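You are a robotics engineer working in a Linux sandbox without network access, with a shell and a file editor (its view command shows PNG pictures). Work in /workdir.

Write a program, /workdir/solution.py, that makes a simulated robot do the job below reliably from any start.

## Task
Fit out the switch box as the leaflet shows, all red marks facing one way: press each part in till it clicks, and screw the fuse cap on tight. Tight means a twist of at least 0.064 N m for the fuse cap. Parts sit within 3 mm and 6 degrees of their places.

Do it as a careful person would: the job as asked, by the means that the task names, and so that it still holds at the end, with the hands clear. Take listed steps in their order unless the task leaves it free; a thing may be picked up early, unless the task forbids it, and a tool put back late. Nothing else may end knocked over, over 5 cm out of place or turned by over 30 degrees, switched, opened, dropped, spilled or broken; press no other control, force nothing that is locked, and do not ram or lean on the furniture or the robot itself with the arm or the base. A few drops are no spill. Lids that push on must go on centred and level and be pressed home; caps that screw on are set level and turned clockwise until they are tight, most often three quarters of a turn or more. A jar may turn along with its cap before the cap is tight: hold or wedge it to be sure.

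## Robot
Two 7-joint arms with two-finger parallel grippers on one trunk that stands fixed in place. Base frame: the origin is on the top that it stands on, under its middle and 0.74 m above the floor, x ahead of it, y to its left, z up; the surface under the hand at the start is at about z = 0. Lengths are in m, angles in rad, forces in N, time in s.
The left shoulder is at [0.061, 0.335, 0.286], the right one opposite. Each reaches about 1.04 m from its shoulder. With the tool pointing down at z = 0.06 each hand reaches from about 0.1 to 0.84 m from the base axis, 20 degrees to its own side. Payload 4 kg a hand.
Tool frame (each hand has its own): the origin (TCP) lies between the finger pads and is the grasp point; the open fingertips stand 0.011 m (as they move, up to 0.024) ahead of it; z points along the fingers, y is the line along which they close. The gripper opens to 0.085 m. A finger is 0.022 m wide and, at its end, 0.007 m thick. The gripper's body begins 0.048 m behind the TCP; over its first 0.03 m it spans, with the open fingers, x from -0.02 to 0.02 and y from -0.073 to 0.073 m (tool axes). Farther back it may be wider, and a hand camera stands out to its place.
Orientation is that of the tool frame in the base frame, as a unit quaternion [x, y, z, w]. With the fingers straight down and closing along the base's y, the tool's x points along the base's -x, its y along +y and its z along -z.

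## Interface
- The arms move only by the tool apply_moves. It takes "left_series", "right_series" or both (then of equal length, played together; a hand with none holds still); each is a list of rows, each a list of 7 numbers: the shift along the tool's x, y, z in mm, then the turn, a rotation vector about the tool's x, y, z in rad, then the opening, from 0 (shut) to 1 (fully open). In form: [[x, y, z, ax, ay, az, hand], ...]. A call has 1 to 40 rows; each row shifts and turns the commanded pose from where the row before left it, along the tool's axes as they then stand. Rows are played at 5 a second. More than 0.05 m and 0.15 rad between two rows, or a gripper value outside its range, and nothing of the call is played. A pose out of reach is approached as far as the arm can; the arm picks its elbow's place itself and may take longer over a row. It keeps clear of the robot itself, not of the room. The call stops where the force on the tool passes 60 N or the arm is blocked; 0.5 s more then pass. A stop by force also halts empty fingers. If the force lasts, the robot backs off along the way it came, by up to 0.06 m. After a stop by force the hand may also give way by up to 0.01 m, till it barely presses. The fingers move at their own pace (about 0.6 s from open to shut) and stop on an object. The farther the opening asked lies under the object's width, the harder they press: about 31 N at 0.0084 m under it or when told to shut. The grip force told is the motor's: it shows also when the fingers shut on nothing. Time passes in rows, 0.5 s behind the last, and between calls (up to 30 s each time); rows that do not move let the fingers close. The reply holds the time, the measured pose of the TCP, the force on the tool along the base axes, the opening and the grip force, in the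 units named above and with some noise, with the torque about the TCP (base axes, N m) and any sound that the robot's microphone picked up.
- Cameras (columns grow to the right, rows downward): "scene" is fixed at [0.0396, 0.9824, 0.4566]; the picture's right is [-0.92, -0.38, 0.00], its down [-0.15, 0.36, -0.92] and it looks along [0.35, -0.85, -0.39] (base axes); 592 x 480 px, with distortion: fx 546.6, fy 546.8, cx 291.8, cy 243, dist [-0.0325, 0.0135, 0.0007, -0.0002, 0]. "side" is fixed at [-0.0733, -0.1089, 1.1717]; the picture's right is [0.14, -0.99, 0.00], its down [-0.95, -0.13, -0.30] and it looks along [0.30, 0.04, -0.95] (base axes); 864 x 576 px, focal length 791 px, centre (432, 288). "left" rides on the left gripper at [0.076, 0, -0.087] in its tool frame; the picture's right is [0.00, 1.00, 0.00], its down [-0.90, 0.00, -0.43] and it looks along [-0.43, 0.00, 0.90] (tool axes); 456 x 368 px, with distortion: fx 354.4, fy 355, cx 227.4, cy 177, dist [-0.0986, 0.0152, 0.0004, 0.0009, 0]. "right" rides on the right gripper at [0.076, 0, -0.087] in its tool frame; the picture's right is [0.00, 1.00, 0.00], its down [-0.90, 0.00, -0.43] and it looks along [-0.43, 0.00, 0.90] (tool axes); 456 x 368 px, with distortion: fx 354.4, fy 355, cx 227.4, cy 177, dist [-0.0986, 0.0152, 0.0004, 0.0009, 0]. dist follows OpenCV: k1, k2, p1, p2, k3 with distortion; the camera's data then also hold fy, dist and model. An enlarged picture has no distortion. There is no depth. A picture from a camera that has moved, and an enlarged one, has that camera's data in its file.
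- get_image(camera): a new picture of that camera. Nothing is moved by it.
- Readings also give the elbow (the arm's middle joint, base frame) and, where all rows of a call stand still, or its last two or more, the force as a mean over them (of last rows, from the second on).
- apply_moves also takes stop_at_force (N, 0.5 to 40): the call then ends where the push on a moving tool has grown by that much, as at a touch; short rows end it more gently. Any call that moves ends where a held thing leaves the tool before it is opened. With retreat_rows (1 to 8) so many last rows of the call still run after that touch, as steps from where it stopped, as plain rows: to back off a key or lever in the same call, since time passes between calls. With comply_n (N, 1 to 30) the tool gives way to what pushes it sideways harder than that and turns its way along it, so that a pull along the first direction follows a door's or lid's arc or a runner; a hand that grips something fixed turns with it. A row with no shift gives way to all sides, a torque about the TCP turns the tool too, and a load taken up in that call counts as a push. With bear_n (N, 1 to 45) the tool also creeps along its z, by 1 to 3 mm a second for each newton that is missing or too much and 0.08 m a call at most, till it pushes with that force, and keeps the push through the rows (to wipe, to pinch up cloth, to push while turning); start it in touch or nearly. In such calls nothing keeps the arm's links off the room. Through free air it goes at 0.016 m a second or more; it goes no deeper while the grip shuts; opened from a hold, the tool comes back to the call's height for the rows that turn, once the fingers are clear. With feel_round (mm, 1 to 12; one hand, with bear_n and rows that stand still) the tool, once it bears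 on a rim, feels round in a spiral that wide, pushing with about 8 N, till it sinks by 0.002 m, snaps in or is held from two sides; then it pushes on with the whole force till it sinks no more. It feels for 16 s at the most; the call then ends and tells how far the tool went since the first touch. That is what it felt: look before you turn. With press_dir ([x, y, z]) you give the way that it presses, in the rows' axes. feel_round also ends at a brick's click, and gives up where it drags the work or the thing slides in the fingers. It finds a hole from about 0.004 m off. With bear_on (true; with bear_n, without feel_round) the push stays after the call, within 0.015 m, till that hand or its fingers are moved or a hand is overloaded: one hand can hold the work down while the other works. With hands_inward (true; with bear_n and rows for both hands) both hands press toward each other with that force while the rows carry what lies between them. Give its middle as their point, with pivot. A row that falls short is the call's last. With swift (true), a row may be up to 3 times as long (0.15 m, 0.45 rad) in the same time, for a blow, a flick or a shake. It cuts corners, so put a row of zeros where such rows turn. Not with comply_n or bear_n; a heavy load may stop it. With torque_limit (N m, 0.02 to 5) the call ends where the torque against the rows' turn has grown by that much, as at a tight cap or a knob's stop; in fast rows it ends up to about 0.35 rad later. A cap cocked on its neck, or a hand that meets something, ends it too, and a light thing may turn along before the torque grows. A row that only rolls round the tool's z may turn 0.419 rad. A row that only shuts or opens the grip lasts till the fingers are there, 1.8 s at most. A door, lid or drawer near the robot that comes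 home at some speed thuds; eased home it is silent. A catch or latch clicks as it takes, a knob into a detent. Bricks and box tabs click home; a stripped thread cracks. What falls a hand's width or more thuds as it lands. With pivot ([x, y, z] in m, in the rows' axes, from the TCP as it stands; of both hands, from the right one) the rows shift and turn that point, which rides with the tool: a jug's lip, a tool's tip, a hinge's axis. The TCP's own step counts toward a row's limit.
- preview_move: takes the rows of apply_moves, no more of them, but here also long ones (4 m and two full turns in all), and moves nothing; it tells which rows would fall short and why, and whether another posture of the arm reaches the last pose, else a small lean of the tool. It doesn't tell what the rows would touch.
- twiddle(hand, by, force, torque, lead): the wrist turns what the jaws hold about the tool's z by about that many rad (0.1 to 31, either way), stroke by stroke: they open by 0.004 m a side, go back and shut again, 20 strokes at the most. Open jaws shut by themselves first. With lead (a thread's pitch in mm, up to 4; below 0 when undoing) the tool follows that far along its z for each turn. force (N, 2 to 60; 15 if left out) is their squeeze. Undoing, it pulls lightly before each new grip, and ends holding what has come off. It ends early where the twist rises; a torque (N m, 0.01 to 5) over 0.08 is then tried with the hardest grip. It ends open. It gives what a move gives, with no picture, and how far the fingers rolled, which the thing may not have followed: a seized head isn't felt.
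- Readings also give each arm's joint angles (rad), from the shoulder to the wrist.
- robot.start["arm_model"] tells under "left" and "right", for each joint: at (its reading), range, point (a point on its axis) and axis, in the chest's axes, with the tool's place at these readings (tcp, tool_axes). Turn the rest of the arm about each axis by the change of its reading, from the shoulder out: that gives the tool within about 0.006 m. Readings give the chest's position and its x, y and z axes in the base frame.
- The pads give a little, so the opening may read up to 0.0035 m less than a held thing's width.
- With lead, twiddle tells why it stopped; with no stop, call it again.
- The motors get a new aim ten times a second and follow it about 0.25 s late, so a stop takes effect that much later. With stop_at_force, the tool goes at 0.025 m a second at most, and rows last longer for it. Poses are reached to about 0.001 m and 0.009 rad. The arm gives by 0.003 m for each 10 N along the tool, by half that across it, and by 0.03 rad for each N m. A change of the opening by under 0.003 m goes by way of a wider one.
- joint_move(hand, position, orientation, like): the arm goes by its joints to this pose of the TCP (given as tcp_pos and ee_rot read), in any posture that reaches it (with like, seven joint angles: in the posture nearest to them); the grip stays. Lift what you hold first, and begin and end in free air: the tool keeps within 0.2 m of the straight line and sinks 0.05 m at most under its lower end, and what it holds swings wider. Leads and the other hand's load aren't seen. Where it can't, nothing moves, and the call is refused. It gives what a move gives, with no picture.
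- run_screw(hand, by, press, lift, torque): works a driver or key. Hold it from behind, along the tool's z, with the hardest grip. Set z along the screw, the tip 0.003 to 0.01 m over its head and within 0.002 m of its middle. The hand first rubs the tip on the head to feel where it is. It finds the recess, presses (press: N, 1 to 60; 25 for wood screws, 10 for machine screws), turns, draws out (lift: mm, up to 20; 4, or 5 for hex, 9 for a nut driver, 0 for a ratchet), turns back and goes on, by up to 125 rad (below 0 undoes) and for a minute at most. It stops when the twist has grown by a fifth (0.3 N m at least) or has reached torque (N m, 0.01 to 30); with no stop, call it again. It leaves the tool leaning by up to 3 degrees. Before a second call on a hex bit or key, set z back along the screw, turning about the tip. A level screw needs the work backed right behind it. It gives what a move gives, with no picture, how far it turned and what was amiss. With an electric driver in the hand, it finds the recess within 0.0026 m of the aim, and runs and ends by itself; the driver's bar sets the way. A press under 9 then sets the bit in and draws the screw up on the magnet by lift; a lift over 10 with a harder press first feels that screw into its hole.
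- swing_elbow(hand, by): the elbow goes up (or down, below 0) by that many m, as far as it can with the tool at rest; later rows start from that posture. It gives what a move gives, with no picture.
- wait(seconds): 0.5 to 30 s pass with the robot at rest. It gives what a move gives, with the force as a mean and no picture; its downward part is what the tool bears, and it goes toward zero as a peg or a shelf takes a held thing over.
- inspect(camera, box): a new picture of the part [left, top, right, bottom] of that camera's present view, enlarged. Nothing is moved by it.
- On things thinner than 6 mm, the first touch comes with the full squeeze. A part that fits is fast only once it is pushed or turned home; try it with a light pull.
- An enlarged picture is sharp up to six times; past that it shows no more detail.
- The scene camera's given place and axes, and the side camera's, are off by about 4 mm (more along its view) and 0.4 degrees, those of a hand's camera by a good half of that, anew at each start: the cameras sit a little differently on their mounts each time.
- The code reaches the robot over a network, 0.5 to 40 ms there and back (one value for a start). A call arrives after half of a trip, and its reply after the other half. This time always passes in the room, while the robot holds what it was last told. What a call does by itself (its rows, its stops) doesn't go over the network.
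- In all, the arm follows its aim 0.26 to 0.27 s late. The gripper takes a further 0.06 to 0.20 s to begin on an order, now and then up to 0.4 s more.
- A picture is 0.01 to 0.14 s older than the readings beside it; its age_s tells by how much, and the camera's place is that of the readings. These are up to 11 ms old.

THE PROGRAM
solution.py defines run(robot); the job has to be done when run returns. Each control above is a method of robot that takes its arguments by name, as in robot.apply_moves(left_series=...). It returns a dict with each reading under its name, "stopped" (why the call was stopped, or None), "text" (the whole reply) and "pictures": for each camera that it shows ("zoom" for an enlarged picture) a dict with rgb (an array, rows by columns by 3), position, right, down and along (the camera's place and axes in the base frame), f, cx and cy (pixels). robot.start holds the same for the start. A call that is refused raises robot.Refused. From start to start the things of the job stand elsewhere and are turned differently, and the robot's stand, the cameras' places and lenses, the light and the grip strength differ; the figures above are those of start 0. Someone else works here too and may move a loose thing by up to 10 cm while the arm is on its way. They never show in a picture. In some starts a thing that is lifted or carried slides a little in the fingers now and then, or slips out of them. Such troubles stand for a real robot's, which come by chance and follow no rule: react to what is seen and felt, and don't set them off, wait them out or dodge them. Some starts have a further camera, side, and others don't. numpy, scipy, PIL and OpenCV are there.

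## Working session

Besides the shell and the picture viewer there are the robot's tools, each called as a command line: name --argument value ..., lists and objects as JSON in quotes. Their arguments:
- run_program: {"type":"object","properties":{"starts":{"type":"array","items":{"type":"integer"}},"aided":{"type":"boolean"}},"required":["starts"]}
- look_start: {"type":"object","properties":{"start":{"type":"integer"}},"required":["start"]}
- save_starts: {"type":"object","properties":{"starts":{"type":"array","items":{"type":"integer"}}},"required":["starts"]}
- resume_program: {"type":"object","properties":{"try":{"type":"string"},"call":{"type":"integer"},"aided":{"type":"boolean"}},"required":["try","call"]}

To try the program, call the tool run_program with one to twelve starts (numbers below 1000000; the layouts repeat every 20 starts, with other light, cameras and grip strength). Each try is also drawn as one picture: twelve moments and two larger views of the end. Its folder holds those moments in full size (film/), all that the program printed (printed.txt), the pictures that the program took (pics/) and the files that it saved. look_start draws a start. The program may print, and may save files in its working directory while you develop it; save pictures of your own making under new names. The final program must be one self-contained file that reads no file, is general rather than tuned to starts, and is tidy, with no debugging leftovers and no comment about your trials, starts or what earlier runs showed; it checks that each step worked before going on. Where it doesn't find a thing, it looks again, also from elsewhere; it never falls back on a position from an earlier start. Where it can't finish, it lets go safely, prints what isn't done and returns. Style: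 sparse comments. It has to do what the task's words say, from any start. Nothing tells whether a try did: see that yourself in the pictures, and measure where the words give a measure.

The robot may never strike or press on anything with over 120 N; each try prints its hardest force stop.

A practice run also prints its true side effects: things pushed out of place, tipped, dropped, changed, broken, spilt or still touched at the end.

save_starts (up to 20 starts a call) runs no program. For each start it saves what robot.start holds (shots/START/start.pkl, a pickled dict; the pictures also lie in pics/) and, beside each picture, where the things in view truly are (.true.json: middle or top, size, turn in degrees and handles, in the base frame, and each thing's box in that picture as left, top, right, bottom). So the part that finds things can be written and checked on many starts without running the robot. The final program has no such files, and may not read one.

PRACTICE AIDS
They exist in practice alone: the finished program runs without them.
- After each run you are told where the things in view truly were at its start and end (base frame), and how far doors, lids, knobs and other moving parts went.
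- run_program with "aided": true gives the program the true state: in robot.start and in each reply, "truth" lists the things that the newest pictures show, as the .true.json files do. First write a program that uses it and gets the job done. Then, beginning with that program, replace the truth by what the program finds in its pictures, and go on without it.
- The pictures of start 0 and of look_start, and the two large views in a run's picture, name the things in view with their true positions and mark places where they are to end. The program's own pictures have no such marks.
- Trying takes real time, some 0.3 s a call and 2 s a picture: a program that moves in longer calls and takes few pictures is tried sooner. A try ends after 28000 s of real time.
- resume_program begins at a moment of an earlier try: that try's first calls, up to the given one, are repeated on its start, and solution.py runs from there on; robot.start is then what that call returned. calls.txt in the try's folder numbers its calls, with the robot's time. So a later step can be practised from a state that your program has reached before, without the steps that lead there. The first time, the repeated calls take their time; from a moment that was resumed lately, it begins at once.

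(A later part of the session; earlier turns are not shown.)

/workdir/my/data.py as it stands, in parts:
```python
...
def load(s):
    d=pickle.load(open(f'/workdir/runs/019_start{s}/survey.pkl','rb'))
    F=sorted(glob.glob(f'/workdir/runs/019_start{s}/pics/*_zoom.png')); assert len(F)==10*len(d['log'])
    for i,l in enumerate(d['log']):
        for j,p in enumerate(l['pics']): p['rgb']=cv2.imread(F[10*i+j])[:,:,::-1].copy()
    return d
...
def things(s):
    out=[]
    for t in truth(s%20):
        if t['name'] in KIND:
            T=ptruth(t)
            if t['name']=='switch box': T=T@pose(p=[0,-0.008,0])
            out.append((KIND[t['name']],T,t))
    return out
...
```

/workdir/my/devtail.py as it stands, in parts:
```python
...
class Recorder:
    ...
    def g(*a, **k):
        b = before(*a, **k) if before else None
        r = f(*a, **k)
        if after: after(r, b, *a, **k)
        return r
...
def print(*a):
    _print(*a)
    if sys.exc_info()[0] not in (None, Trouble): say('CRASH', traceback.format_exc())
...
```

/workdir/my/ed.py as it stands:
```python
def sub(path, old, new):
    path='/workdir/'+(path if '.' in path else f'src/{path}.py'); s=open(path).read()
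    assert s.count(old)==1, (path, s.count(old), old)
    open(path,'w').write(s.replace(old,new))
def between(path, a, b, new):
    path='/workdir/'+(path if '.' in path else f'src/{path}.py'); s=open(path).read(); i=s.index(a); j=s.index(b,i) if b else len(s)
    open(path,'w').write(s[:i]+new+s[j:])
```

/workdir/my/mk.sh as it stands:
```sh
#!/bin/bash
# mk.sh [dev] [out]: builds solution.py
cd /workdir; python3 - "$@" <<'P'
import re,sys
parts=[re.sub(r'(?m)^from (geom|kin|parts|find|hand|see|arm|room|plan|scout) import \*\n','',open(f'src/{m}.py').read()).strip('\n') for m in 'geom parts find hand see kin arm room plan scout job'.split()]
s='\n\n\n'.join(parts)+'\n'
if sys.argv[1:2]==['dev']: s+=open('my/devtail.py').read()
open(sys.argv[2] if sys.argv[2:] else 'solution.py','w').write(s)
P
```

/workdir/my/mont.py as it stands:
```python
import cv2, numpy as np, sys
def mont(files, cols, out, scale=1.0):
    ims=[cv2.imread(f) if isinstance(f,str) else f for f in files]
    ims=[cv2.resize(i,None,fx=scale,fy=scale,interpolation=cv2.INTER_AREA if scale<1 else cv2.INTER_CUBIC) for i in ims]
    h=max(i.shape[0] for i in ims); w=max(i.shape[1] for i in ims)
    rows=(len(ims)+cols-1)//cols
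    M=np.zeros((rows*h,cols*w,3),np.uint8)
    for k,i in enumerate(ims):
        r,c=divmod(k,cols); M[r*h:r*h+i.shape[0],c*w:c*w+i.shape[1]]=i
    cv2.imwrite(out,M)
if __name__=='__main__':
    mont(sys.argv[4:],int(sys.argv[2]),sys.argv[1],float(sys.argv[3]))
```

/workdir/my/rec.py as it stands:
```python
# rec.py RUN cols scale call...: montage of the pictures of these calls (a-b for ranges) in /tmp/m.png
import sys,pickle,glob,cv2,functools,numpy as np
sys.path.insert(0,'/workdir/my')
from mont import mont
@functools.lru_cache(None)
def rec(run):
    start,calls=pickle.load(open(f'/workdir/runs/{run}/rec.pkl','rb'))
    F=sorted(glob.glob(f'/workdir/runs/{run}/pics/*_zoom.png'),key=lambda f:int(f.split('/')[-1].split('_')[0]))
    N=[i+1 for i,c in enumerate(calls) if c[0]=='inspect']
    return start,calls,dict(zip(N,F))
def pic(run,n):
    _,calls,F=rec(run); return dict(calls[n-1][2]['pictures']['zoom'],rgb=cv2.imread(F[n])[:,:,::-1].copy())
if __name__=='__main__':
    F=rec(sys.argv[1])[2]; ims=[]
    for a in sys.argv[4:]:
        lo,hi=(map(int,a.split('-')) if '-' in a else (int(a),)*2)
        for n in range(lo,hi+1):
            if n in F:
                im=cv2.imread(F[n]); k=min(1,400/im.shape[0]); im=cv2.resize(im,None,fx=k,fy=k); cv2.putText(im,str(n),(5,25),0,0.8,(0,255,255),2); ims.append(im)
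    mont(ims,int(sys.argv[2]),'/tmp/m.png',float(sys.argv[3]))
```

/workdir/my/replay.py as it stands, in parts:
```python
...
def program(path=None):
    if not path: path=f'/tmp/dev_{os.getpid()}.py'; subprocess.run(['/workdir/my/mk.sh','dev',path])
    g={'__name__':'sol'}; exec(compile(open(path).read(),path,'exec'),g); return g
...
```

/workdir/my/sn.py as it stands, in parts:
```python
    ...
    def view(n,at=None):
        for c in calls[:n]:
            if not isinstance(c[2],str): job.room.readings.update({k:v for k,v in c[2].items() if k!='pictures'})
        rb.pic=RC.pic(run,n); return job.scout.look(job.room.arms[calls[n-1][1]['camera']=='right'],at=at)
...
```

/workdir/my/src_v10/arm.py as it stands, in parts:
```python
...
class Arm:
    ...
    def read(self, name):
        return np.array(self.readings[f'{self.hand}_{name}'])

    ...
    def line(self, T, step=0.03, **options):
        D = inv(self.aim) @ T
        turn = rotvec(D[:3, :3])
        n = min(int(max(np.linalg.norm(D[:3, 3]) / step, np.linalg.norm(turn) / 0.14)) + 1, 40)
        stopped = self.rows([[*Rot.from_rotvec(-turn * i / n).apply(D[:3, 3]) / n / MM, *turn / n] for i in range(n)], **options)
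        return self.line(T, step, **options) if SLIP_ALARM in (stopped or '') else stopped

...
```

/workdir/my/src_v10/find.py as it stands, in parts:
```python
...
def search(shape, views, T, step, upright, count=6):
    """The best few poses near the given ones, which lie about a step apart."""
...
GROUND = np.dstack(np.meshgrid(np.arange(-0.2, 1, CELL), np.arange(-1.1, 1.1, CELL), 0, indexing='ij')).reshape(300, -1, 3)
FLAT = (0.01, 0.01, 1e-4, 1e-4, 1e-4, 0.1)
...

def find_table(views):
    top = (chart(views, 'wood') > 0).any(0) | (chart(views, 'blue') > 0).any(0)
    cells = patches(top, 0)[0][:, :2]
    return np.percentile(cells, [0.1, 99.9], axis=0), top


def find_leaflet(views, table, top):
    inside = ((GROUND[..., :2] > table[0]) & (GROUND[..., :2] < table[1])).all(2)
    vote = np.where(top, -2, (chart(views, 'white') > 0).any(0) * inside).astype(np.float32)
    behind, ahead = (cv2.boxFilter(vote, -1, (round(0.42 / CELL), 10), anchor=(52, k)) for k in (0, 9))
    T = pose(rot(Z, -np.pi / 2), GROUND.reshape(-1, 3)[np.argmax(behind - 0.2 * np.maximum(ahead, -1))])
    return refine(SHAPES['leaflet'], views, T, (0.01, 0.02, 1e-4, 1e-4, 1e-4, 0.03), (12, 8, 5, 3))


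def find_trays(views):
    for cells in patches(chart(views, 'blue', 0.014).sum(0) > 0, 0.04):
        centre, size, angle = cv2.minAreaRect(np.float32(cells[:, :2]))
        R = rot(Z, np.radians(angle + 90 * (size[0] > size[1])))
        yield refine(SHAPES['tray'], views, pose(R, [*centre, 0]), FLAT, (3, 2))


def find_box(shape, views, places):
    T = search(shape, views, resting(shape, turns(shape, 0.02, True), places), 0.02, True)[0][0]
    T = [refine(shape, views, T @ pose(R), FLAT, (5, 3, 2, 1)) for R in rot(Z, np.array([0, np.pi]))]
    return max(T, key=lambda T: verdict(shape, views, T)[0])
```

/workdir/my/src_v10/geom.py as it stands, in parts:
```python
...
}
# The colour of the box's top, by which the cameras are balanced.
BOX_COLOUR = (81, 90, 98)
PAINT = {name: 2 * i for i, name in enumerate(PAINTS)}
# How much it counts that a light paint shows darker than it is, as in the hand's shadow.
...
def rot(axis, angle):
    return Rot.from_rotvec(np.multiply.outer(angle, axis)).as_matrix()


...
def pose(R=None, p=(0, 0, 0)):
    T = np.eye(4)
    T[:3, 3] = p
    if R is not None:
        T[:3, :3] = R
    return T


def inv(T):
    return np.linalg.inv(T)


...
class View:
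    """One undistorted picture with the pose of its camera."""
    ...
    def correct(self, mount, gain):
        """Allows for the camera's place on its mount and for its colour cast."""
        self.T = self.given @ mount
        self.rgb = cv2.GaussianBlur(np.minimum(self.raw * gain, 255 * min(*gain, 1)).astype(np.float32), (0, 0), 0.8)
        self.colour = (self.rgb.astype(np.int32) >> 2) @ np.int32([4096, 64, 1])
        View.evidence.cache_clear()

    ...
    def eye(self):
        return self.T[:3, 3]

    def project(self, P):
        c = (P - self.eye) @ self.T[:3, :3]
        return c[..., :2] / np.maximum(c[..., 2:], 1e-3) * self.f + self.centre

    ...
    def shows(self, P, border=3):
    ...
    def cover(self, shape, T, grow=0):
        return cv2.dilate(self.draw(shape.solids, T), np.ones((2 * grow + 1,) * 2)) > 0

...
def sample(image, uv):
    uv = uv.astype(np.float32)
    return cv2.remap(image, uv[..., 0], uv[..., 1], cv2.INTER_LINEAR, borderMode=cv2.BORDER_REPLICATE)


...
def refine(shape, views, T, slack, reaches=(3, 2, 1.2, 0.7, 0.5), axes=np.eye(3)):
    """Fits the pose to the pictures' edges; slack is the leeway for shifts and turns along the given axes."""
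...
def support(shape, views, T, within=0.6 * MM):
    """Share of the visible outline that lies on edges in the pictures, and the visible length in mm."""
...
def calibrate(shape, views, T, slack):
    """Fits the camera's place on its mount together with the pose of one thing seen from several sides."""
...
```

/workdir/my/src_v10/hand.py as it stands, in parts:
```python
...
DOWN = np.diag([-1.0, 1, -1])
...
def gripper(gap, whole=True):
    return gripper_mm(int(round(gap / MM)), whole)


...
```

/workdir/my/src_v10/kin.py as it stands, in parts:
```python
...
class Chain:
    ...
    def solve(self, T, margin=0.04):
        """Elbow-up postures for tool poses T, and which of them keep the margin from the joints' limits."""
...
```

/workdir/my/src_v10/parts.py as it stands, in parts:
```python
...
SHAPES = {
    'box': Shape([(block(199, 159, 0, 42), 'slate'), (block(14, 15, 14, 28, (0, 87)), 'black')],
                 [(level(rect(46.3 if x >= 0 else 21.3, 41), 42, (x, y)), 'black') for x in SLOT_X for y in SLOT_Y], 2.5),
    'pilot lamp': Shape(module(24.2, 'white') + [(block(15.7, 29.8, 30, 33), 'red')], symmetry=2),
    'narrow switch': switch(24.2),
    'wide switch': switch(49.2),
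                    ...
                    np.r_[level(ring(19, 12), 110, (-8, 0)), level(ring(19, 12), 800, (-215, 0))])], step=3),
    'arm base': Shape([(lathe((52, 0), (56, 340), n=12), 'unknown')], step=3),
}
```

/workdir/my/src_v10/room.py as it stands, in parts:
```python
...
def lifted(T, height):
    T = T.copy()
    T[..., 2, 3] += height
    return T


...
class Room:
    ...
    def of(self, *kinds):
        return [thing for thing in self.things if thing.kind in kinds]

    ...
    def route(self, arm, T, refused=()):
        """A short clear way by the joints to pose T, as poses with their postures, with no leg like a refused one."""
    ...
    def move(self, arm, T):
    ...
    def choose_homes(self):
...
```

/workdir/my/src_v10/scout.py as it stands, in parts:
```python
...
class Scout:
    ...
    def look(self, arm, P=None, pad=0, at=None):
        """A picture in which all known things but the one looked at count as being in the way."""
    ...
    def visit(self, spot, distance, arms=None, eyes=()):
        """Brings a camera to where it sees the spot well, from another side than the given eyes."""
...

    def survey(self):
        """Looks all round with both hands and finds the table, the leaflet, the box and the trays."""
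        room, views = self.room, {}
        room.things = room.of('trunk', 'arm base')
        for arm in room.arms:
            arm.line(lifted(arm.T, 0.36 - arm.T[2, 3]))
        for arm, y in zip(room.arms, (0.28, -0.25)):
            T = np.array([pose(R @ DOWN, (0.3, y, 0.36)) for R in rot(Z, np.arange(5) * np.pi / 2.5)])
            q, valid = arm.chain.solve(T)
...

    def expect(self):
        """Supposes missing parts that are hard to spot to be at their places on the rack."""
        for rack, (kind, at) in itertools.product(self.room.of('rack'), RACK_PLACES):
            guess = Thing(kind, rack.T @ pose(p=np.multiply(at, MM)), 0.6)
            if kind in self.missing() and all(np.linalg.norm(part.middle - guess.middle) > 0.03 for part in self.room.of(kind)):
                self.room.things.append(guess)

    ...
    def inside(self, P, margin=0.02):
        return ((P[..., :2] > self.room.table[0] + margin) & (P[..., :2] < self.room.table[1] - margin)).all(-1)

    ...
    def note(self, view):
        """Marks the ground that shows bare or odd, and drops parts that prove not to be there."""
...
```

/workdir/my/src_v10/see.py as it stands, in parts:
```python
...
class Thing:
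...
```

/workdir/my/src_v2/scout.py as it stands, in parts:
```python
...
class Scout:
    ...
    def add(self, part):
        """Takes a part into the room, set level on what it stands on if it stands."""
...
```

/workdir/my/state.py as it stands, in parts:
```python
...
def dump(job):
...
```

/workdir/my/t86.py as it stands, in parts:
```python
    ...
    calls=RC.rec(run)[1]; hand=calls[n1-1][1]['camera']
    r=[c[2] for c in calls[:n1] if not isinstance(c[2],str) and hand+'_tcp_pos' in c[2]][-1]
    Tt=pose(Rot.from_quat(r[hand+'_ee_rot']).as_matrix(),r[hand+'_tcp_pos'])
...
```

View /tmp/m.png

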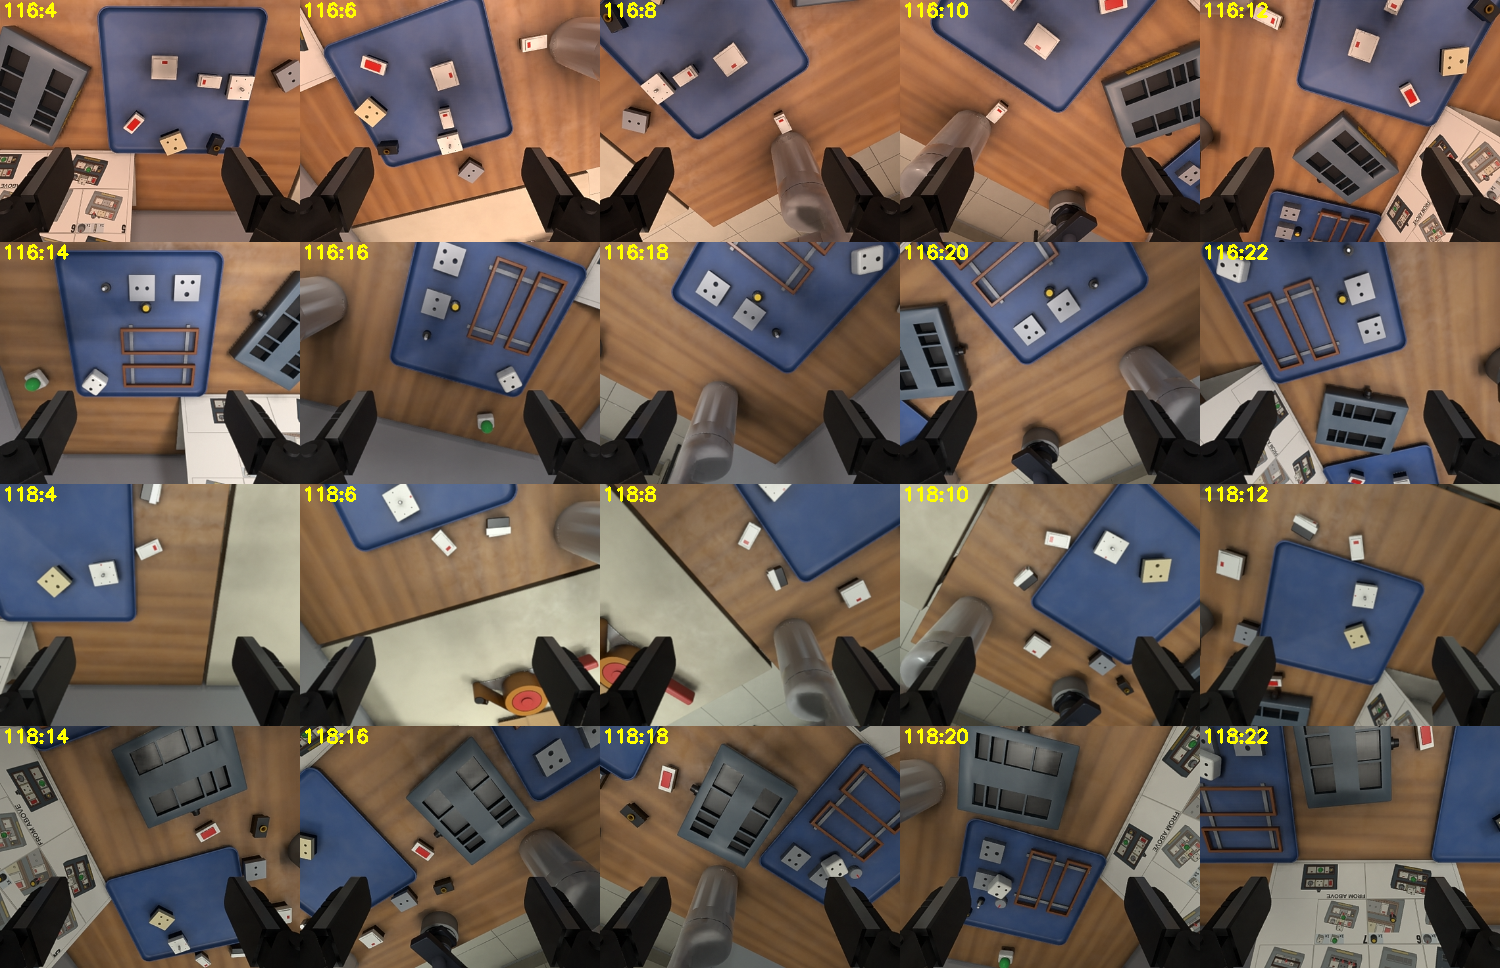

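```bash
cd /workdir/my; export OMP_NUM_THREADS=1 OPENBLAS_NUM_THREADS=1; cat > t87.py <<'E'
# gathers survey views of all recorded runs
from replay import *
import rec as RC,re
os.makedirs('/workdir/my/surveys',exist_ok=True); n=0
for d in sorted(glob.glob('/workdir/runs/0[23]*_start*')):
    run=d.split('/')[-1]
    if not os.path.exists(d+'/rec.pkl') or not os.path.exists(d+'/log.txt') or os.path.exists(f'surveys/{run}.pkl'): continue
    L=open(d+'/log.txt').read()
    gains=re.findall(r'calib (\w+) \[(.*?)\] \[(.*?)\] .* gain (.*)',L); tab=re.search(r'table \[(.*?)\] \| leaflet \[(.*?)\]',L)
    if len(gains)<2 or not tab: continue
    start,calls,F=RC.rec(run); N=sorted(F)[:10]
    if N[-1]>26: RC.rec.cache_clear(); continue
    pickle.dump(dict(pics=[(calls[k-1][1]['camera'],RC.pic(run,k)) for k in N],gain={h:np.array(g.split(),float) for h,_,_,g in gains},
      mount={h:(np.array(a.split(),float),np.array(b.split(),float)) for h,a,b,_ in gains},table=np.array(tab[1].split(),float),leaflet=np.array(tab[2].split(),float),start={k:v for k,v in start.items() if k!='truth'}),open(f'surveys/{run}.pkl','wb')); n+=1
    RC.rec.cache_clear()
print(n)
E
python3 t87.py; python3 - <<'E'
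import glob,pickle,numpy as np
R=[]
for f in glob.glob('/workdir/my/surveys/*.pkl'):
    s=pickle.load(open(f,'rb')); st=int(f.split('start')[-1][:-4]); t,l=s['table'],s['leaflet']
    R.append((st%20,st,f'{t[0]:5.0f} back-l {t[2]-l[0]:4.0f} y {t[1]-l[1]:5.0f} {t[3]-l[1]:4.0f} l {l[0]:4.0f} {l[1]:4.0f}'))
R=sorted(set(R)); seen=set(); out=[]
for a,b,c in R:
    if b in seen: continue
    seen.add(b); out.append(f'{a:2d} {b:4d} {c}')
for i in range(0,len(out),2): print('  ||  '.join(out[i:i+2]))
E
```

```text
36
 0 1020   -52 back-l  211 y  -632  640 l  533  -16  ||   1   81   -60 back-l  204 y  -628  652 l  540   80
 1  101   -56 back-l  206 y  -633  643 l  538   81  ||   1 1021   -52 back-l  202 y  -628  640 l  540   84
 2  102  -104 back-l  211 y  -638  630 l  485   -6  ||   2 1002  -108 back-l  215 y  -644  636 l  485   -4
 3  103   -56 back-l  211 y  -637  639 l  533   37  ||   4  104   -60 back-l  211 y  -636  640 l  537   40
 4 1024   -52 back-l  208 y  -633  635 l  536   37  ||   5  105   -52 back-l  211 y  -635  633 l  533   35
 5 1025   -52 back-l  208 y  -633  635 l  532   37  ||   6  106   -56 back-l  202 y  -625  647 l  542  -67
 6 1026   -52 back-l  206 y  -626  646 l  534  -70  ||   7  107   -56 back-l  210 y  -634  642 l  534  138
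 7 1007   -60 back-l  201 y  -640  632 l  543  140  ||   8  108   -52 back-l  201 y  -628  636 l  539  -68
 8 1028   -56 back-l  205 y  -626  646 l  543  -66  ||   9  109   -52 back-l  206 y  -639  629 l  538   43
 9 1029   -52 back-l  206 y  -638  634 l  538   42  ||  10  110   -52 back-l  202 y  -630  638 l  542   34
10 1030   -48 back-l  196 y  -630  642 l  544   34  ||  11  111   -52 back-l  207 y  -634  638 l  537  -58
11 1031   -56 back-l  207 y  -647  633 l  537  -57  ||  12  112   -52 back-l  198 y  -636  632 l  542   40
12 1032   -48 back-l  198 y  -630  634 l  542   38  ||  13  113   -52 back-l  192 y  -629  635 l  540   33
13 1013   -56 back-l  202 y  -635  641 l  542   35  ||  14  114   -52 back-l  208 y  -629  635 l  532   37
14 1034   -48 back-l  206 y  -631  633 l  534   35  ||  15  115   -52 back-l  206 y  -632  640 l  534  -16
16  116  -200 back-l  838 y  -404 1048 l  -94 -192  ||  16 1016   -60 back-l  202 y  -634  646 l  534   38
17  117   -48 back-l  206 y  -630  634 l  534   34  ||  18   98  -104 back-l  202 y  -595  653 l  490 -225
18  118  -108 back-l  210 y  -477  659 l  490 -227  ||  19  119   -52 back-l  204 y  -632  636 l  540   36
```

```bash
cd /workdir/my; export OMP_NUM_THREADS=1 OPENBLAS_NUM_THREADS=1; cat > t88.py <<'E'
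from replay import *
g=program(); globals().update({k:v for k,v in g.items() if k[0]!='_' and k!='print'})
np.set_printoptions(precision=2,suppress=True,linewidth=200)
R=[]
for f in sorted(glob.glob('surveys/*.pkl')):
    s=pickle.load(open(f,'rb'))
    for h in ('left','right'):
        views=[View(p) for c,p in s['pics'] if c==h]
        P=GROUND[(np.abs(GROUND[...,:2]-(0.3,0))<(0.25,0.4)).all(2)]
        rgb=np.concatenate([sample(v.raw,v.project(P[v.shows(P)])[None][:,:30000])[0] for v in views]).astype(float)
        warm=np.log((rgb[:,0]+12)/(rgb[:,2]+12))
        w=np.median(rgb[(warm>0.3)&(rgb[:,0]>50)],axis=0)
        R.append((*(w*s['gain'][h]),*s['gain'][h],(warm>0.3).mean()))
        if 'start116' in f or 'start118' in f: print(f,h,w,s['gain'][h],w*s['gain'][h])
R=np.array(R); print(R.mean(0),R.min(0),R.max(0),sep='\n')
L=np.log(R[:,:3])@[[1/3,1,-0.5],[1/3,0,1],[1/3,-1,-0.5]]; print('wood after box gain',L.std(0),np.abs(L-L.mean(0)).max(0))
L=np.log(R[:,3:6])@[[1/3,1,-0.5],[1/3,0,1],[1/3,-1,-0.5]]; print('gain',L.std(0),L.min(0),L.max(0))
E
python3 t88.py
```

```text
surveys/037_start116.pkl left [168. 106.  69.] [0.81 0.97 1.06] [136.08 102.61  73.48]
surveys/037_start116.pkl right [152. 113.  82.] [0.93 0.95 0.95] [141.51 107.01  77.98]
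surveys/037_start118.pkl left [131. 101.  70.] [1.19 1.17 1.2 ] [156.02 118.07  83.65]
surveys/037_start118.pkl right [113.  86.  59.] [1.21 1.2  1.24] [136.62 103.2   73.22]
[141.79 105.69  75.1    1.08   1.08   1.08   0.39]
[118.4   88.02  63.83   0.81   0.87   0.8    0.27]
[164.56 121.6   87.23   1.5    1.48   1.51   0.51]
wood after box gain [0.06 0.02 0.01] [0.17 0.06 0.02]
gain [0.11 0.08 0.02] [-0.15 -0.27 -0.03] [0.4  0.18 0.05]
```

```bash
cd /workdir/my; export OMP_NUM_THREADS=1 OPENBLAS_NUM_THREADS=1; python3 - <<'E'
from ed import *
sub('geom','''# The colour of the box's top, by which the cameras are balanced.
BOX_COLOUR = (81, 90, 98)
''','''# The colours of the table and of the box's top, by which the cameras are balanced, first roughly and then finely.
WOOD_COLOUR, BOX_COLOUR = (141, 104, 73), (81, 90, 98)
''')
sub('find','''def find_table(views):''','''def wood_colour(views):
    """The colour in which the pictures show the table, the one large warm thing in them."""
    rgb = np.concatenate([view.raw[::4, ::4].reshape(-1, 3) for view in views])
    warmth = np.log((rgb[:, 0] + 12.0) / (rgb[:, 2] + 12.0))
    return np.median(rgb[warmth > np.percentile(warmth, 90) - 0.15], axis=0)


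def find_table(views):''')
E
cat > t89.py <<'E'
from replay import *
g=program(); globals().update({k:v for k,v in g.items() if k[0]!='_' and k!='print'})
np.set_printoptions(precision=2,suppress=True,linewidth=200)
R=[]; rng=np.random.default_rng(0)
for f in sorted(glob.glob('surveys/*.pkl'))[int(sys.argv[1])::2]:
    s=pickle.load(open(f,'rb')); out=[]
    for trial in range(3):
        every=[]
        for h in ('left','right'):
            cast=np.exp(rng.normal(0,0.12)+rng.normal(0,0.07)*np.array([1,0,-1])+rng.normal(0,0.02,3)) if trial else np.ones(3)
            views=[View(dict(p,rgb=np.uint8(np.minimum(p['rgb']*cast,255)))) for c,p in s['pics'] if c==h]
            w=wood_colour(views)
            if not trial: R.append(w*s['gain'][h])
            for v in views:
                v.correct(np.eye(4),WOOD_COLOUR/w)
                v.open[v.cover(gripper(0.085,False),v.given@inv(inv(pose(Rot.from_quat(s['start'][h+'_ee_rot']).as_matrix(),s['start'][h+'_tcp_pos']))@View(s['start']['pictures'][h]).given),3)]=0
                for sh,T in [(SHAPES['trunk'],np.eye(4))]+[(SHAPES['arm base'],pose(p=(0.061,y,0))) for y in (0.335,-0.335)]: v.open[v.cover(sh,T,3)]=0
            every+=views
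        table,top=find_table(every); L=find_leaflet(every,table,top); l=L[:2,3]
        out.append(f'{np.r_[table[0,0],table[1,0]-l[0],table[:,1]-l[1],l].round(3)*1000} {support(SHAPES["leaflet"],every,L,0.004)[0]:.2f}'.replace('.  ',' ').replace('. ',' '))
    print(f[12:-4],*out,flush=True)
R=np.array(R); L=np.log(R)@[[1/3,1,-0.5],[1/3,0,1],[1/3,-1,-0.5]]; print(R.mean(0),'wood after box gain',L.std(0),np.abs(L-L.mean(0)).max(0))
E
(python3 t89.py 0 > /tmp/a0 &  python3 t89.py 1 > /tmp/a1; wait); cat /tmp/a0 /tmp/a1
```

```text
start81 [ -60 203 -626 654 545  78.] 0.72 [ -60 203 -626 654 545  78.] 0.72 [ -60 203 -626 654 545  78.] 0.72
start1002 [-108 208 -645 635 488  -3.] 0.81 [-108 208 -645 635 488  -3.] 0.81 [-108 208 -645 635 488  -3.] 0.81
start1013 [ -56 205 -634 642 543  34.] 0.74 [ -56 205 -634 642 543  34.] 0.74 [ -56 205 -634 642 543  34.] 0.75
start1020 [ -52 211 -634 638 533 -14.] 0.83 [ -52 211 -630 638 533 -14.] 0.83 [ -52 211 -630 638 533 -14.] 0.83
start1024 [ -52 208 -636 636 536  40.] 0.82 [ -52 208 -636 636 536  40.] 0.82 [ -52 205 -636 636 536  40.] 0.82
start1026 [ -52 199 -630 642 541 -66.] 0.67 [ -52 199 -630 642 541 -66.] 0.67 [ -52 199 -630 642 541 -66.] 0.67
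start1029 [ -52 203 -637 635 541  41.] 0.79 [ -52 199 -638 634 545  42.] 0.74 [ -52 203 -637 635 541  41.] 0.79
start1031 [ -53 206 -646 634 538 -58.] 0.84 [ -56 206 -642 630 538 -58.] 0.84 [ -52 206 -646 634 538 -58.] 0.84
start1034 [ -52 208 -631 637 532  35.] 0.86 [ -52 208 -631 637 532  35.] 0.86 [ -52 208 -631 637 532  35.] 0.86
start102 [-104 211 -638 634 485  -6.] 0.79 [-104 211 -639 633 485  -5.] 0.79 [-104 211 -639 633 485  -5.] 0.79
start104 [ -60 205 -636 644 543  40.] 0.81 [ -60 205 -636 644 543  40.] 0.81 [ -60 205 -636 644 543  40.] 0.81
start106 [ -52 203 -626 646 541 -66.] 0.76 [ -52 203 -626 646 541 -66.] 0.77 [ -52 203 -626 646 541 -66.] 0.76
start108 [ -52 205 -627 641 535 -69.] 0.81 [ -52 205 -627 641 535 -69.] 0.81 [ -52 205 -627 645 535 -69.] 0.82
start110 [ -52 209 -633 639 539  33.] 0.68 [ -52 209 -633 639 539  33.] 0.66 [ -52 209 -634 638 539  34.] 0.67
start112 [ -52 200 -628 640 540  32.] 0.72 [ -52 200 -634 634 540  38.] 0.78 [ -52 200 -634 634 540  38.] 0.78
start114 [ -52 210 -633 635 530  37.] 0.87 [ -52 210 -631 635 530  37.] 0.87 [ -52 210 -633 635 530  37.] 0.87
start116 [ -48 202 -630 638 542  34.] 0.73 [ -48 202 -630 638 542  34.] 0.73 [ -48 202 -630 638 542  34.] 0.73
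start118 [-112 210 -596 656 490 -224.] 0.70 [-112 210 -504 656 490 -224.] 0.70 [-112 210 -500 656 490 -224.] 0.70
[132.69  98.17  68.52] wood after box gain [0.08 0.02 0.01] [0.16 0.04 0.02]
start98 [-104 202 -601 647 490 -219.] 0.65 [-108 202 -606 646 490 -218.] 0.63 [-108 202 -605 647 490 -219.] 0.65
start1007 [ -60 202 -637 643 542 137.] 0.75 [ -60 202 -637 643 542 137.] 0.75 [ -60 202 -637 639 542 137.] 0.75
start1016 [ -56 213 -629 645 535  35.] 0.82 [ -56 213 -631 645 535  35.] 0.82 [ -56 213 -629 645 535  35.] 0.81
start1021 [ -52 201 -626 642 539  82.] 0.85 [ -52 201 -626 642 539  82.] 0.85 [ -52 201 -626 642 539  82.] 0.85
start1025 [ -56 210 -632 640 534  36.] 0.91 [ -56 210 -632 640 534  36.] 0.91 [ -56 210 -632 640 534  36.] 0.91
start1028 [ -56 205 -621 651 543 -71.] 0.76 [ -56 205 -621 651 543 -71.] 0.76 [ -56 205 -625 651 543 -71.] 0.76
start1030 [ -56 206 -627 641 542  35.] 0.79 [ -56 206 -627 641 542  35.] 0.80 [ -56 206 -627 641 542  35.] 0.80
start1032 [ -52 199 -628 636 541  36.] 0.81 [ -52 199 -628 636 541  36.] 0.81 [ -52 199 -628 636 541  36.] 0.81
start101 [ -56 204 -633 639 540  81.] 0.85 [ -56 208 -633 639 540  81.] 0.85 [ -56 204 -633 639 540  81.] 0.85
start103 [ -56 210 -636 640 534  36.] 0.85 [ -56 210 -636 640 534  36.] 0.85 [ -56 210 -636 640 534  36.] 0.85
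start105 [ -52 211 -637 635 537  37.] 0.85 [ -52 211 -637 635 537  37.] 0.86 [ -52 211 -637 635 537  37.] 0.86
start107 [ -56 208 -635 641 536 139.] 0.74 [ -56 208 -635 641 536 139.] 0.74 [ -56 208 -635 641 536 139.] 0.74
start109 [ -52 199 -637 635 545  41.] 0.74 [ -52 199 -633 635 545  41.] 0.75 [ -52 199 -633 635 545  41.] 0.75
start111 [ -52 207 -635 637 537 -57.] 0.81 [ -52 203 -635 637 537 -57.] 0.80 [ -52 207 -635 637 537 -57.] 0.81
start113 [ -52 201 -631 637 539  35.] 0.82 [ -52 201 -631 637 539  35.] 0.82 [ -52 201 -631 637 539  35.] 0.82
start115 [ -52 205 -632 636 539 -16.] 0.82 [ -52 201 -632 636 539 -16.] 0.82 [ -52 205 -632 636 539 -16.] 0.82
start117 [ -48 210 -629 635 530  33.] 0.82 [ -48 207 -629 635 533  33.] 0.81 [ -48 210 -629 635 530  33.] 0.83
start119 [ -56 203 -633 639 541  37.] 0.73 [ -56 203 -633 639 541  37.] 0.73 [ -56 203 -633 639 541  37.] 0.73
[132.96  98.29  68.48] wood after box gain [0.1  0.02 0.01] [0.24 0.04 0.02]
```

```bash
cd /workdir/my; export OMP_NUM_THREADS=1 OPENBLAS_NUM_THREADS=1; python3 - <<'E'
from ed import *
sub('geom','(141, 104, 73)','(133, 98, 68)')
between('scout','    def survey(self):','    def expect(self):','''    def look_round(self, arm, y):
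        """Pictures all round from high over one side of the table, roughly balanced for colour."""
        T, views = np.array([pose(R @ DOWN, (0.3, y, 0.36)) for R in rot(Z, np.arange(5) * np.pi / 2.5)]), []
        q, valid = arm.chain.solve(T)
        for i in np.argsort(-q[:, 6] * arm.q[6]):
            if valid[i] and self.room.route(arm, T[i]):
                self.room.move(arm, T[i])
                views.append(self.look(arm))
        arm.gain = WOOD_COLOUR / wood_colour(views)
        for view in views:
            view.correct(arm.mount, arm.gain)
        return views

    def follow_table(self, arm, views):
        """Adds pictures of the table's end on the arm's side, for as long as the table proves to go on."""
        room, end = self.room, int(arm.hand == 'left')
        for _ in range(3):
            y = room.table[end, 1]
            with contextlib.suppress(Trouble):
                views.append(self.look(self.visit(np.array([0.3, y, 0]), 0.42, [arm])))
            room.table = find_table(views)[0]
            if abs(room.table[end, 1] - y) < 0.03:
                break

    def survey(self):
        """Looks all round with both hands and finds the table, the leaflet, the box and the trays."""
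        room = self.room
        room.things = room.of('trunk', 'arm base')
        for arm in room.arms:
            arm.line(lifted(arm.T, 0.36 - arm.T[2, 3]))
        views = {arm: self.look_round(arm, y) for arm, y in zip(room.arms, (0.28, -0.25))}
        every = sum(views.values(), [])
        room.table, top = find_table(every)
        leaflet = Thing('leaflet', find_leaflet(every, room.table, top))
        room.box = Thing('box', find_box(SHAPES['box'], every, GROUND[::5, ::5][self.inside(GROUND[::5, ::5])]))
        room.things += [leaflet, room.box]
        room.choose_homes()
        for arm in room.arms[::-1]:
            self.calibrate(arm)
            for view in views[arm]:
                view.correct(arm.mount, arm.gain)
            self.follow_table(arm, every)
        room.choose_homes()
        leaflet.T = refine(leaflet.shape, every, leaflet.T, FLAT, (8, 5, 3, 2))
        room.things += [Thing('tray', T) for T in find_trays(every)]
        if room.of('tray'):
            T = np.array([tray.T @ pose(R, 0.004 * Z) for tray in room.of('tray') for R in rot(Z, np.arange(4) * np.pi / 2)])
            rack = refine(SHAPES['rack'], every, search(SHAPES['rack'], every, T, 0.006, True, 2)[0][0], FLAT)
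            room.things.append(Thing('rack', rack))
        self.expect()
        for view in every:
            self.note(view)

''')
E
awk '$1>=31 && $1<=226' ../runs/037_start115/log.txt | grep -v "see None\|fit 0.[0-4]" | cut -c1-125 | head -150
```

```text
  31   70.7 calib right [ 1.  -1.2  3.9] [-0.3 -0.1 -0.1] box [348.7 -64.6  -0.1] yaw 3.6 tilt 0.0 sup 0.82 gain 1.08 1.084 1
  33   82.2 visit left [348.2 -57.2  20.9] 0.42
  35   86.9 visit left [348.2 -57.2  20.9] 0.3
  37   91.8 visit left [348.2 -57.2  20.9] 0.42
  39  105.4 visit left [348.2 -57.2  20.9] 0.3
  40  105.4 calib left [ 0.4  3.4 -3.1] [0.1 0.  0.2] box [347.7 -64.2  -0.1] yaw 3.4 tilt 0.0 sup 0.85 gain 1.052 1.111 1.18
  40  105.4 table [ -52. -648.  740.  624.] | leaflet [533.8 -15.8   0. ] yaw -89.6 tilt 0.0 | box [347.7 -64.2  -0.1] yaw 3.
  42  119.4 visit right [ 257.1 -396.4   19.7] 0.25
  43  119.4 see fuse mid [ 257.4 -398.2   19.9] yaw -89.6 tilt 0.0 fit 0.74 v1 
  43  119.4 examined fuse -> [1.8 0.3 0.1] [-0.  0.  0.]
  45  119.4 see knob mid [ 305.5 -440.1   12.3] yaw -64.6 tilt 0.0 fit 0.89 v1 SURE
  48  129.4 visit right [ 257.4 -398.2   19.9] 0.25
  49  129.4 see fuse mid [ 256.7 -397.8   19.9] yaw -89.4 tilt 0.0 fit 0.88 v1 SURE
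  49  129.4 examined fuse -> [-0.4 -0.6  0. ] [ 0.  -0.   0.2]
  52  133.4 visit right [ 366.4 -292.8   15.9] 0.3
  53  133.4 see frame mid [ 366.1 -292.1   16. ] yaw -89.6 tilt 0.0 fit 0.84 v1 SURE
  53  133.4 examined frame -> [-0.6 -0.3  0.1] [-0.  0.  0.]
  55  135.4 visit right [ 451.4 -292.2   15.9] 0.3
  56  135.4 see frame mid [ 451.4 -292.    16. ] yaw -89.6 tilt 0.0 fit 0.82 v1 SURE
  56  135.4 examined frame -> [-0.2 -0.   0.1] [-0.  0.  0.]
  58  135.4 see fuse cap mid [ 551.9 -295.2   10. ] yaw 23.3 tilt 0.0 fit 0.87 v1 SURE
  60  142.0 visit left [180. 412.   0.] 0.34
  62  142.0 see two-pin socket mid [179.3 407.1  15. ] yaw 18.1 tilt 0.0 fit 0.95 v1 SURE
  63  145.3 visit left [468. 344.   0.] 0.34
  65  145.3 see three-pin socket mid [458.9 339.3  19. ] yaw -56.1 tilt 0.0 fit 0.93 v1 SURE
  66  145.3 see pilot lamp mid [437.7 199.5  20.5] yaw 5.9 tilt 0.0 fit 0.84 v1 SURE
  67  145.3 see narrow switch mid [562.5 236.7  12.1] yaw -6.5 tilt 84.1 fit 0.93 v1 
  68  145.3 see fuse holder mid [326.  274.6  22. ] yaw 89.2 tilt 0.0 fit 0.63 v1 
  70  155.2 visit left [562.5 236.7  12.1] 0.25
  71  155.2 see narrow switch mid [563.2 237.5  12.3] yaw 4.9 tilt 82.8 fit 0.67 v1 
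  71  155.2 see narrow switch mid [562.7 237.3  12. ] yaw 1.0 tilt 84.2 fit 0.73 v2 SURE
  71  155.2 examined narrow switch -> [0.1 0.4 0.2] [-0.4  0.   0.8]
  74  163.4 visit left [326.  274.6  22. ] 0.25
  75  163.4 see fuse holder mid [325.6 273.7  22. ] yaw 89.1 tilt 0.0 fit 0.65 v1 
  75  163.4 see fuse holder mid [325.6 273.9  21.9] yaw 89.1 tilt 0.0 fit 0.57 v2 
  75  163.4 examined fuse holder -> [-0.7  0.4 -0.1] [ 0.  -0.  -0.1]
  77  172.2 visit left [325.6 273.9  21.9] 0.25
  78  172.2 see fuse holder mid [326.  273.7  22. ] yaw 89.1 tilt 0.0 fit 0.66 v1 
  78  172.2 see fuse holder mid [325.7 273.8  22. ] yaw 89.0 tilt 0.0 fit 0.59 v3 
  78  172.2 examined fuse holder -> [-0.1 -0.1  0. ] [ 0.   0.  -0.1]
  80  172.2 see fan regulator mid [240.9 268.8  24.5] yaw -78.4 tilt 0.0 fit 0.62 v1 
  81  186.0 visit left [240.9 268.8  24.5] 0.25
  82  186.0 see fan regulator mid [240.8 268.9  24.5] yaw -78.5 tilt 0.0 fit 0.54 v1 
  82  186.0 see fan regulator mid [240.9 268.8  24.5] yaw -78.5 tilt 0.0 fit 0.61 v2 
  82  186.0 examined fan regulator -> [-0. -0. -0.] [ 0. -0. -0.]
  84  193.7 visit left [240.9 268.8  24.5] 0.25
  85  193.7 see fan regulator mid [241.9 268.9  24.5] yaw -78.3 tilt 0.0 fit 0.68 v1 
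  85  193.7 see fan regulator mid [240.9 268.8  24.5] yaw -78.4 tilt 0.0 fit 0.62 v3 
  85  193.7 examined fan regulator -> [0.1 0.  0. ] [ 0.  -0.   0.1]
  87  211.5 visit left [240.9 268.8  24.5] 0.25
  88  211.5 see fan regulator mid [240.3 268.5  24.5] yaw -78.5 tilt 0.0 fit 0.61 v1 
  88  211.5 see fan regulator mid [240.9 268.7  24.5] yaw -78.4 tilt 0.0 fit 0.61 v3 
  88  211.5 examined fan regulator -> [ 0.1 -0.  -0. ] [-0.   0.  -0.1]
  90  221.0 visit left [240.9 268.7  24.5] 0.25
  91  221.0 see fan regulator mid [242.1 269.   24.5] yaw -78.4 tilt 0.0 fit 0.71 v1 
  91  221.0 see fan regulator mid [242.1 268.9  24.5] yaw -78.4 tilt 0.0 fit 0.68 v3 SURE
  91  221.0 examined fan regulator -> [0.  1.3 0. ] [ 0. -0.  0.]
  93  235.0 visit left [325.7 273.8  22. ] 0.25
  94  235.0 see fuse holder mid [325.7 273.8  22. ] yaw 89.2 tilt 0.0 fit 0.66 v1 
  94  235.0 see fuse holder mid [325.7 273.7  22. ] yaw 89.1 tilt 0.0 fit 0.65 v3 SURE
  94  235.0 examined fuse holder -> [-0.  0.  0.] [-0.  -0.   0.1]
  96  235.0 see narrow switch mid [370.1  79.1  17. ] yaw 65.6 tilt 0.0 fit 0.63 v1 
  97  245.2 visit left [370.1  79.1  17. ] 0.25
  98  245.2 see narrow switch mid [370.4  79.2  17. ] yaw 65.2 tilt 0.0 fit 0.92 v1 SURE
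  98  245.2 examined narrow switch -> [ 0.2 -0.2 -0. ] [-0.  -0.  -0.3]
 100  250.4 visit left [256.7 277.   25. ] 0.25
 101  250.4 examined wide switch -> GONE
 103  256.9 visit left [ 172. -224.    0.] 0.34
 105  256.9 see adaptor mid [ 173.7 -230.1   24. ] yaw -56.7 tilt 0.0 fit 0.75 v1 
 106  262.7 visit left [ 173.7 -230.1   24. ] 0.25
 107  262.7 see adaptor mid [ 173.6 -229.2   24. ] yaw -56.6 tilt 0.0 fit 0.81 v1 SURE
 107  262.7 examined adaptor -> [-0.8  0.4  0. ] [0.  0.  0.1]
 111  270.6 visit left [568. 504.   0.] 0.34
 113  275.1 visit left [168.  20.   0.] 0.34
 115  275.1 see night lamp mid [175.3  17.6  30.5] yaw 112.7 tilt 0.0 fit 0.83 v1 SURE
 116  280.0 visit left [364. 428.   0.] 0.34
 118  280.0 see fan regulator mid [362.5 412.   24.5] yaw -21.4 tilt 0.0 fit 0.94 v1 SURE
 119  284.9 visit left [620. 236.   0.] 0.34
 122  294.7 visit right [  68. -528.    0.] 0.34
 126  300.6 visit right [ 556. -452.    0.] 0.34
 131  307.0 visit right [ 620. -528.    0.] 0.34
 137  316.6 visit right [  68. -368.    0.] 0.34
 141  325.4 visit right [ 620. -260.    0.] 0.34
 143  329.9 visit right [ 68. 296.   0.] 0.34
 147  339.4 visit left [ 68. 376.   0.] 0.34
 150  345.2 visit left [202.2 415.1  11.9] 0.25
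 151  345.2 examined narrow switch -> GONE
 154  355.8 visit left [  68. -296.    0.] 0.34
 158  365.4 visit right [  68. -368.    0.] 0.34
 161  368.7 visit left [ 68. 352.   0.] 0.34
 163  374.4 visit left [620. 504.   0.] 0.34
 165  378.5 visit left [179.3 407.1  15. ] 0.25
 166  378.5 see two-pin socket mid [179.  407.1  15. ] yaw 18.2 tilt 0.0 fit 0.90 v1 SURE
 166  378.5 examined two-pin socket -> [-0.3  0.1  0. ] [0.  0.  0.1]
 169  382.2 visit left [362.5 412.   24.5] 0.25
 170  382.2 see fan regulator mid [362.4 412.1  24.5] yaw -21.2 tilt 0.0 fit 0.95 v1 SURE
 170  382.2 examined fan regulator -> [-0.1  0.1 -0. ] [ 0.  -0.   0.1]
 174  386.7 visit left [458.9 339.3  19. ] 0.25
 175  386.7 see three-pin socket mid [458.8 339.2  19. ] yaw -56.1 tilt 0.0 fit 0.91 v1 SURE
 175  386.7 examined three-pin socket -> [-0.  -0.1 -0. ] [-0. -0.  0.]
 177  386.7 see narrow switch mid [556.4 321.7  26.7] yaw -121.3 tilt 97.5 fit 0.71 v1 
 179  392.9 visit left [370.4  79.2  17. ] 0.25
 180  392.9 see narrow switch mid [370.8  79.5  17. ] yaw 65.0 tilt 0.0 fit 0.87 v1 SURE
 180  392.9 examined narrow switch -> [ 0.4 -0.2  0. ] [ 0.  -0.  -0.2]
 183  400.5 visit right [ 305.5 -440.1   12.3] 0.25
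 184  400.5 see knob mid [ 305.7 -439.7   12.2] yaw -63.8 tilt 0.0 fit 0.90 v1 SURE
 184  400.5 examined knob -> [-0.3  0.3 -0. ] [-0.  -0.   0.8]
 185  400.5 seek ['pilot lamp', 'narrow switch', 'fuse holder', 'wide switch', 'frame', 'fuse', 'fuse cap', 'adaptor', 'night
 185  400.5 == pilot lamp
 186  402.2 visit right [ 256.7 -397.8   19.9] 0.25
 187  402.2 see fuse mid [ 256.8 -398.9   19.9] yaw -89.7 tilt 0.0 fit 0.82 v1 SURE
 187  402.2 examined fuse -> [ 1.1  0.  -0. ] [-0.  -0.  -0.3]
 191  409.4 visit right [ 551.9 -295.2   10. ] 0.25
 192  409.4 see fuse cap mid [ 551.6 -295.6   10. ] yaw -15.5 tilt 0.0 fit 0.89 v1 SURE
 192  409.4 examined fuse cap -> [-0.4 -0.2 -0. ] [-0.  -0.   0.2]
 196  413.8 visit right [ 366.1 -292.1   16. ] 0.3
 197  413.8 see frame mid [ 366.3 -293.    16. ] yaw -89.6 tilt 0.0 fit 0.79 v1 SURE
 197  413.8 examined frame -> [0.9 0.1 0. ] [ 0.  0. -0.]
 199  419.9 visit right [437.7 199.5  20.5] 0.25
 200  419.9 see pilot lamp mid [438.3 198.5  20.5] yaw 6.3 tilt 0.0 fit 0.94 v1 SURE
 200  419.9 examined pilot lamp -> [ 0.5 -1.   0. ] [-0.   0.   0.4]
 203  425.2 visit right [175.3  17.6  30.5] 0.25
 204  425.2 see night lamp mid [175.9  17.2  30.5] yaw 112.4 tilt 0.0 fit 0.77 v1 
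 204  425.2 see night lamp mid [175.6  17.7  30.5] yaw 113.0 tilt 0.0 fit 0.77 v2 SURE
 204  425.2 examined night lamp -> [-0.1 -0.4  0. ] [-0.  -0.   0.3]
 206  432.1 visit right [ 451.4 -292.    16. ] 0.3
 207  432.1 see frame mid [ 451.3 -292.7   16. ] yaw -89.5 tilt 0.0 fit 0.81 v1 SURE
 207  432.1 examined frame -> [ 0.7 -0.1  0. ] [-0.  -0.   0.1]
 213  446.5 visit right [ 173.6 -229.2   24. ] 0.25
 214  446.5 see adaptor mid [ 174.3 -230.    24. ] yaw -56.3 tilt 0.0 fit 0.70 v1 
 214  446.5 see adaptor mid [ 174.2 -230.    24. ] yaw -56.2 tilt 0.0 fit 0.73 v2 SURE
 214  446.5 examined adaptor -> [ 1.   0.1 -0. ] [-0.  -0.   0.4]
 218  462.4 visit left [562.7 237.3  12. ] 0.25
 219  462.4 see wide switch mid [549.5 219.1  43.4] yaw -85.3 tilt 111.7 fit 0.64 v1 
 219  462.4 see narrow switch mid [562.7 237.3  12. ] yaw 1.0 tilt 84.1 fit 0.60 v3 
 219  462.4 examined narrow switch -> [-37.4 -25.   22.6] [-144.3   48.7  -11.9]
 221  473.2 visit left [556.4 321.7  26.7] 0.25
 222  473.2 see narrow switch mid [559.9 336.5  15.9] yaw -97.2 tilt 107.6 fit 0.71 v1 
 222  473.2 see narrow switch mid [561.2 329.8  13.1] yaw 13.2 tilt 99.7 fit 0.69 v2 SURE
 222  473.2 examined narrow switch -> [10.8  8.1  6.8] [  -1.9  -12.5 -169.5]
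 224  473.2 seek ['fuse holder', 'wide switch'] 16 parts
 224  473.2 plan direct left cost 0.1 lean 0 goal [282.9 -25.9  23.9]
 226  481.6 see pilot lamp mid [437.4 199.1  20.5] yaw 6.0 tilt 0.0 fit 0.93 v1 SURE
 226  481.6 examined pilot lamp -> [-0.8  0.7 -0. ] [ 0.  -0.  -0.3]
```

```bash
cd /workdir/my; export OMP_NUM_THREADS=1 OPENBLAS_NUM_THREADS=1; awk '$1>=380 && $1<=470' ../runs/037_start115/log.txt | grep -v "see None\|fit 0.[0-4]\|plan .* None" | cut -c1-175 | sed -n '/done fuse holder/,$p' | head -32; python3 rec.py 037_start115 5 0.7 75 82 85 91 101 177 219 222 67 71
```

```text
(no output)
```

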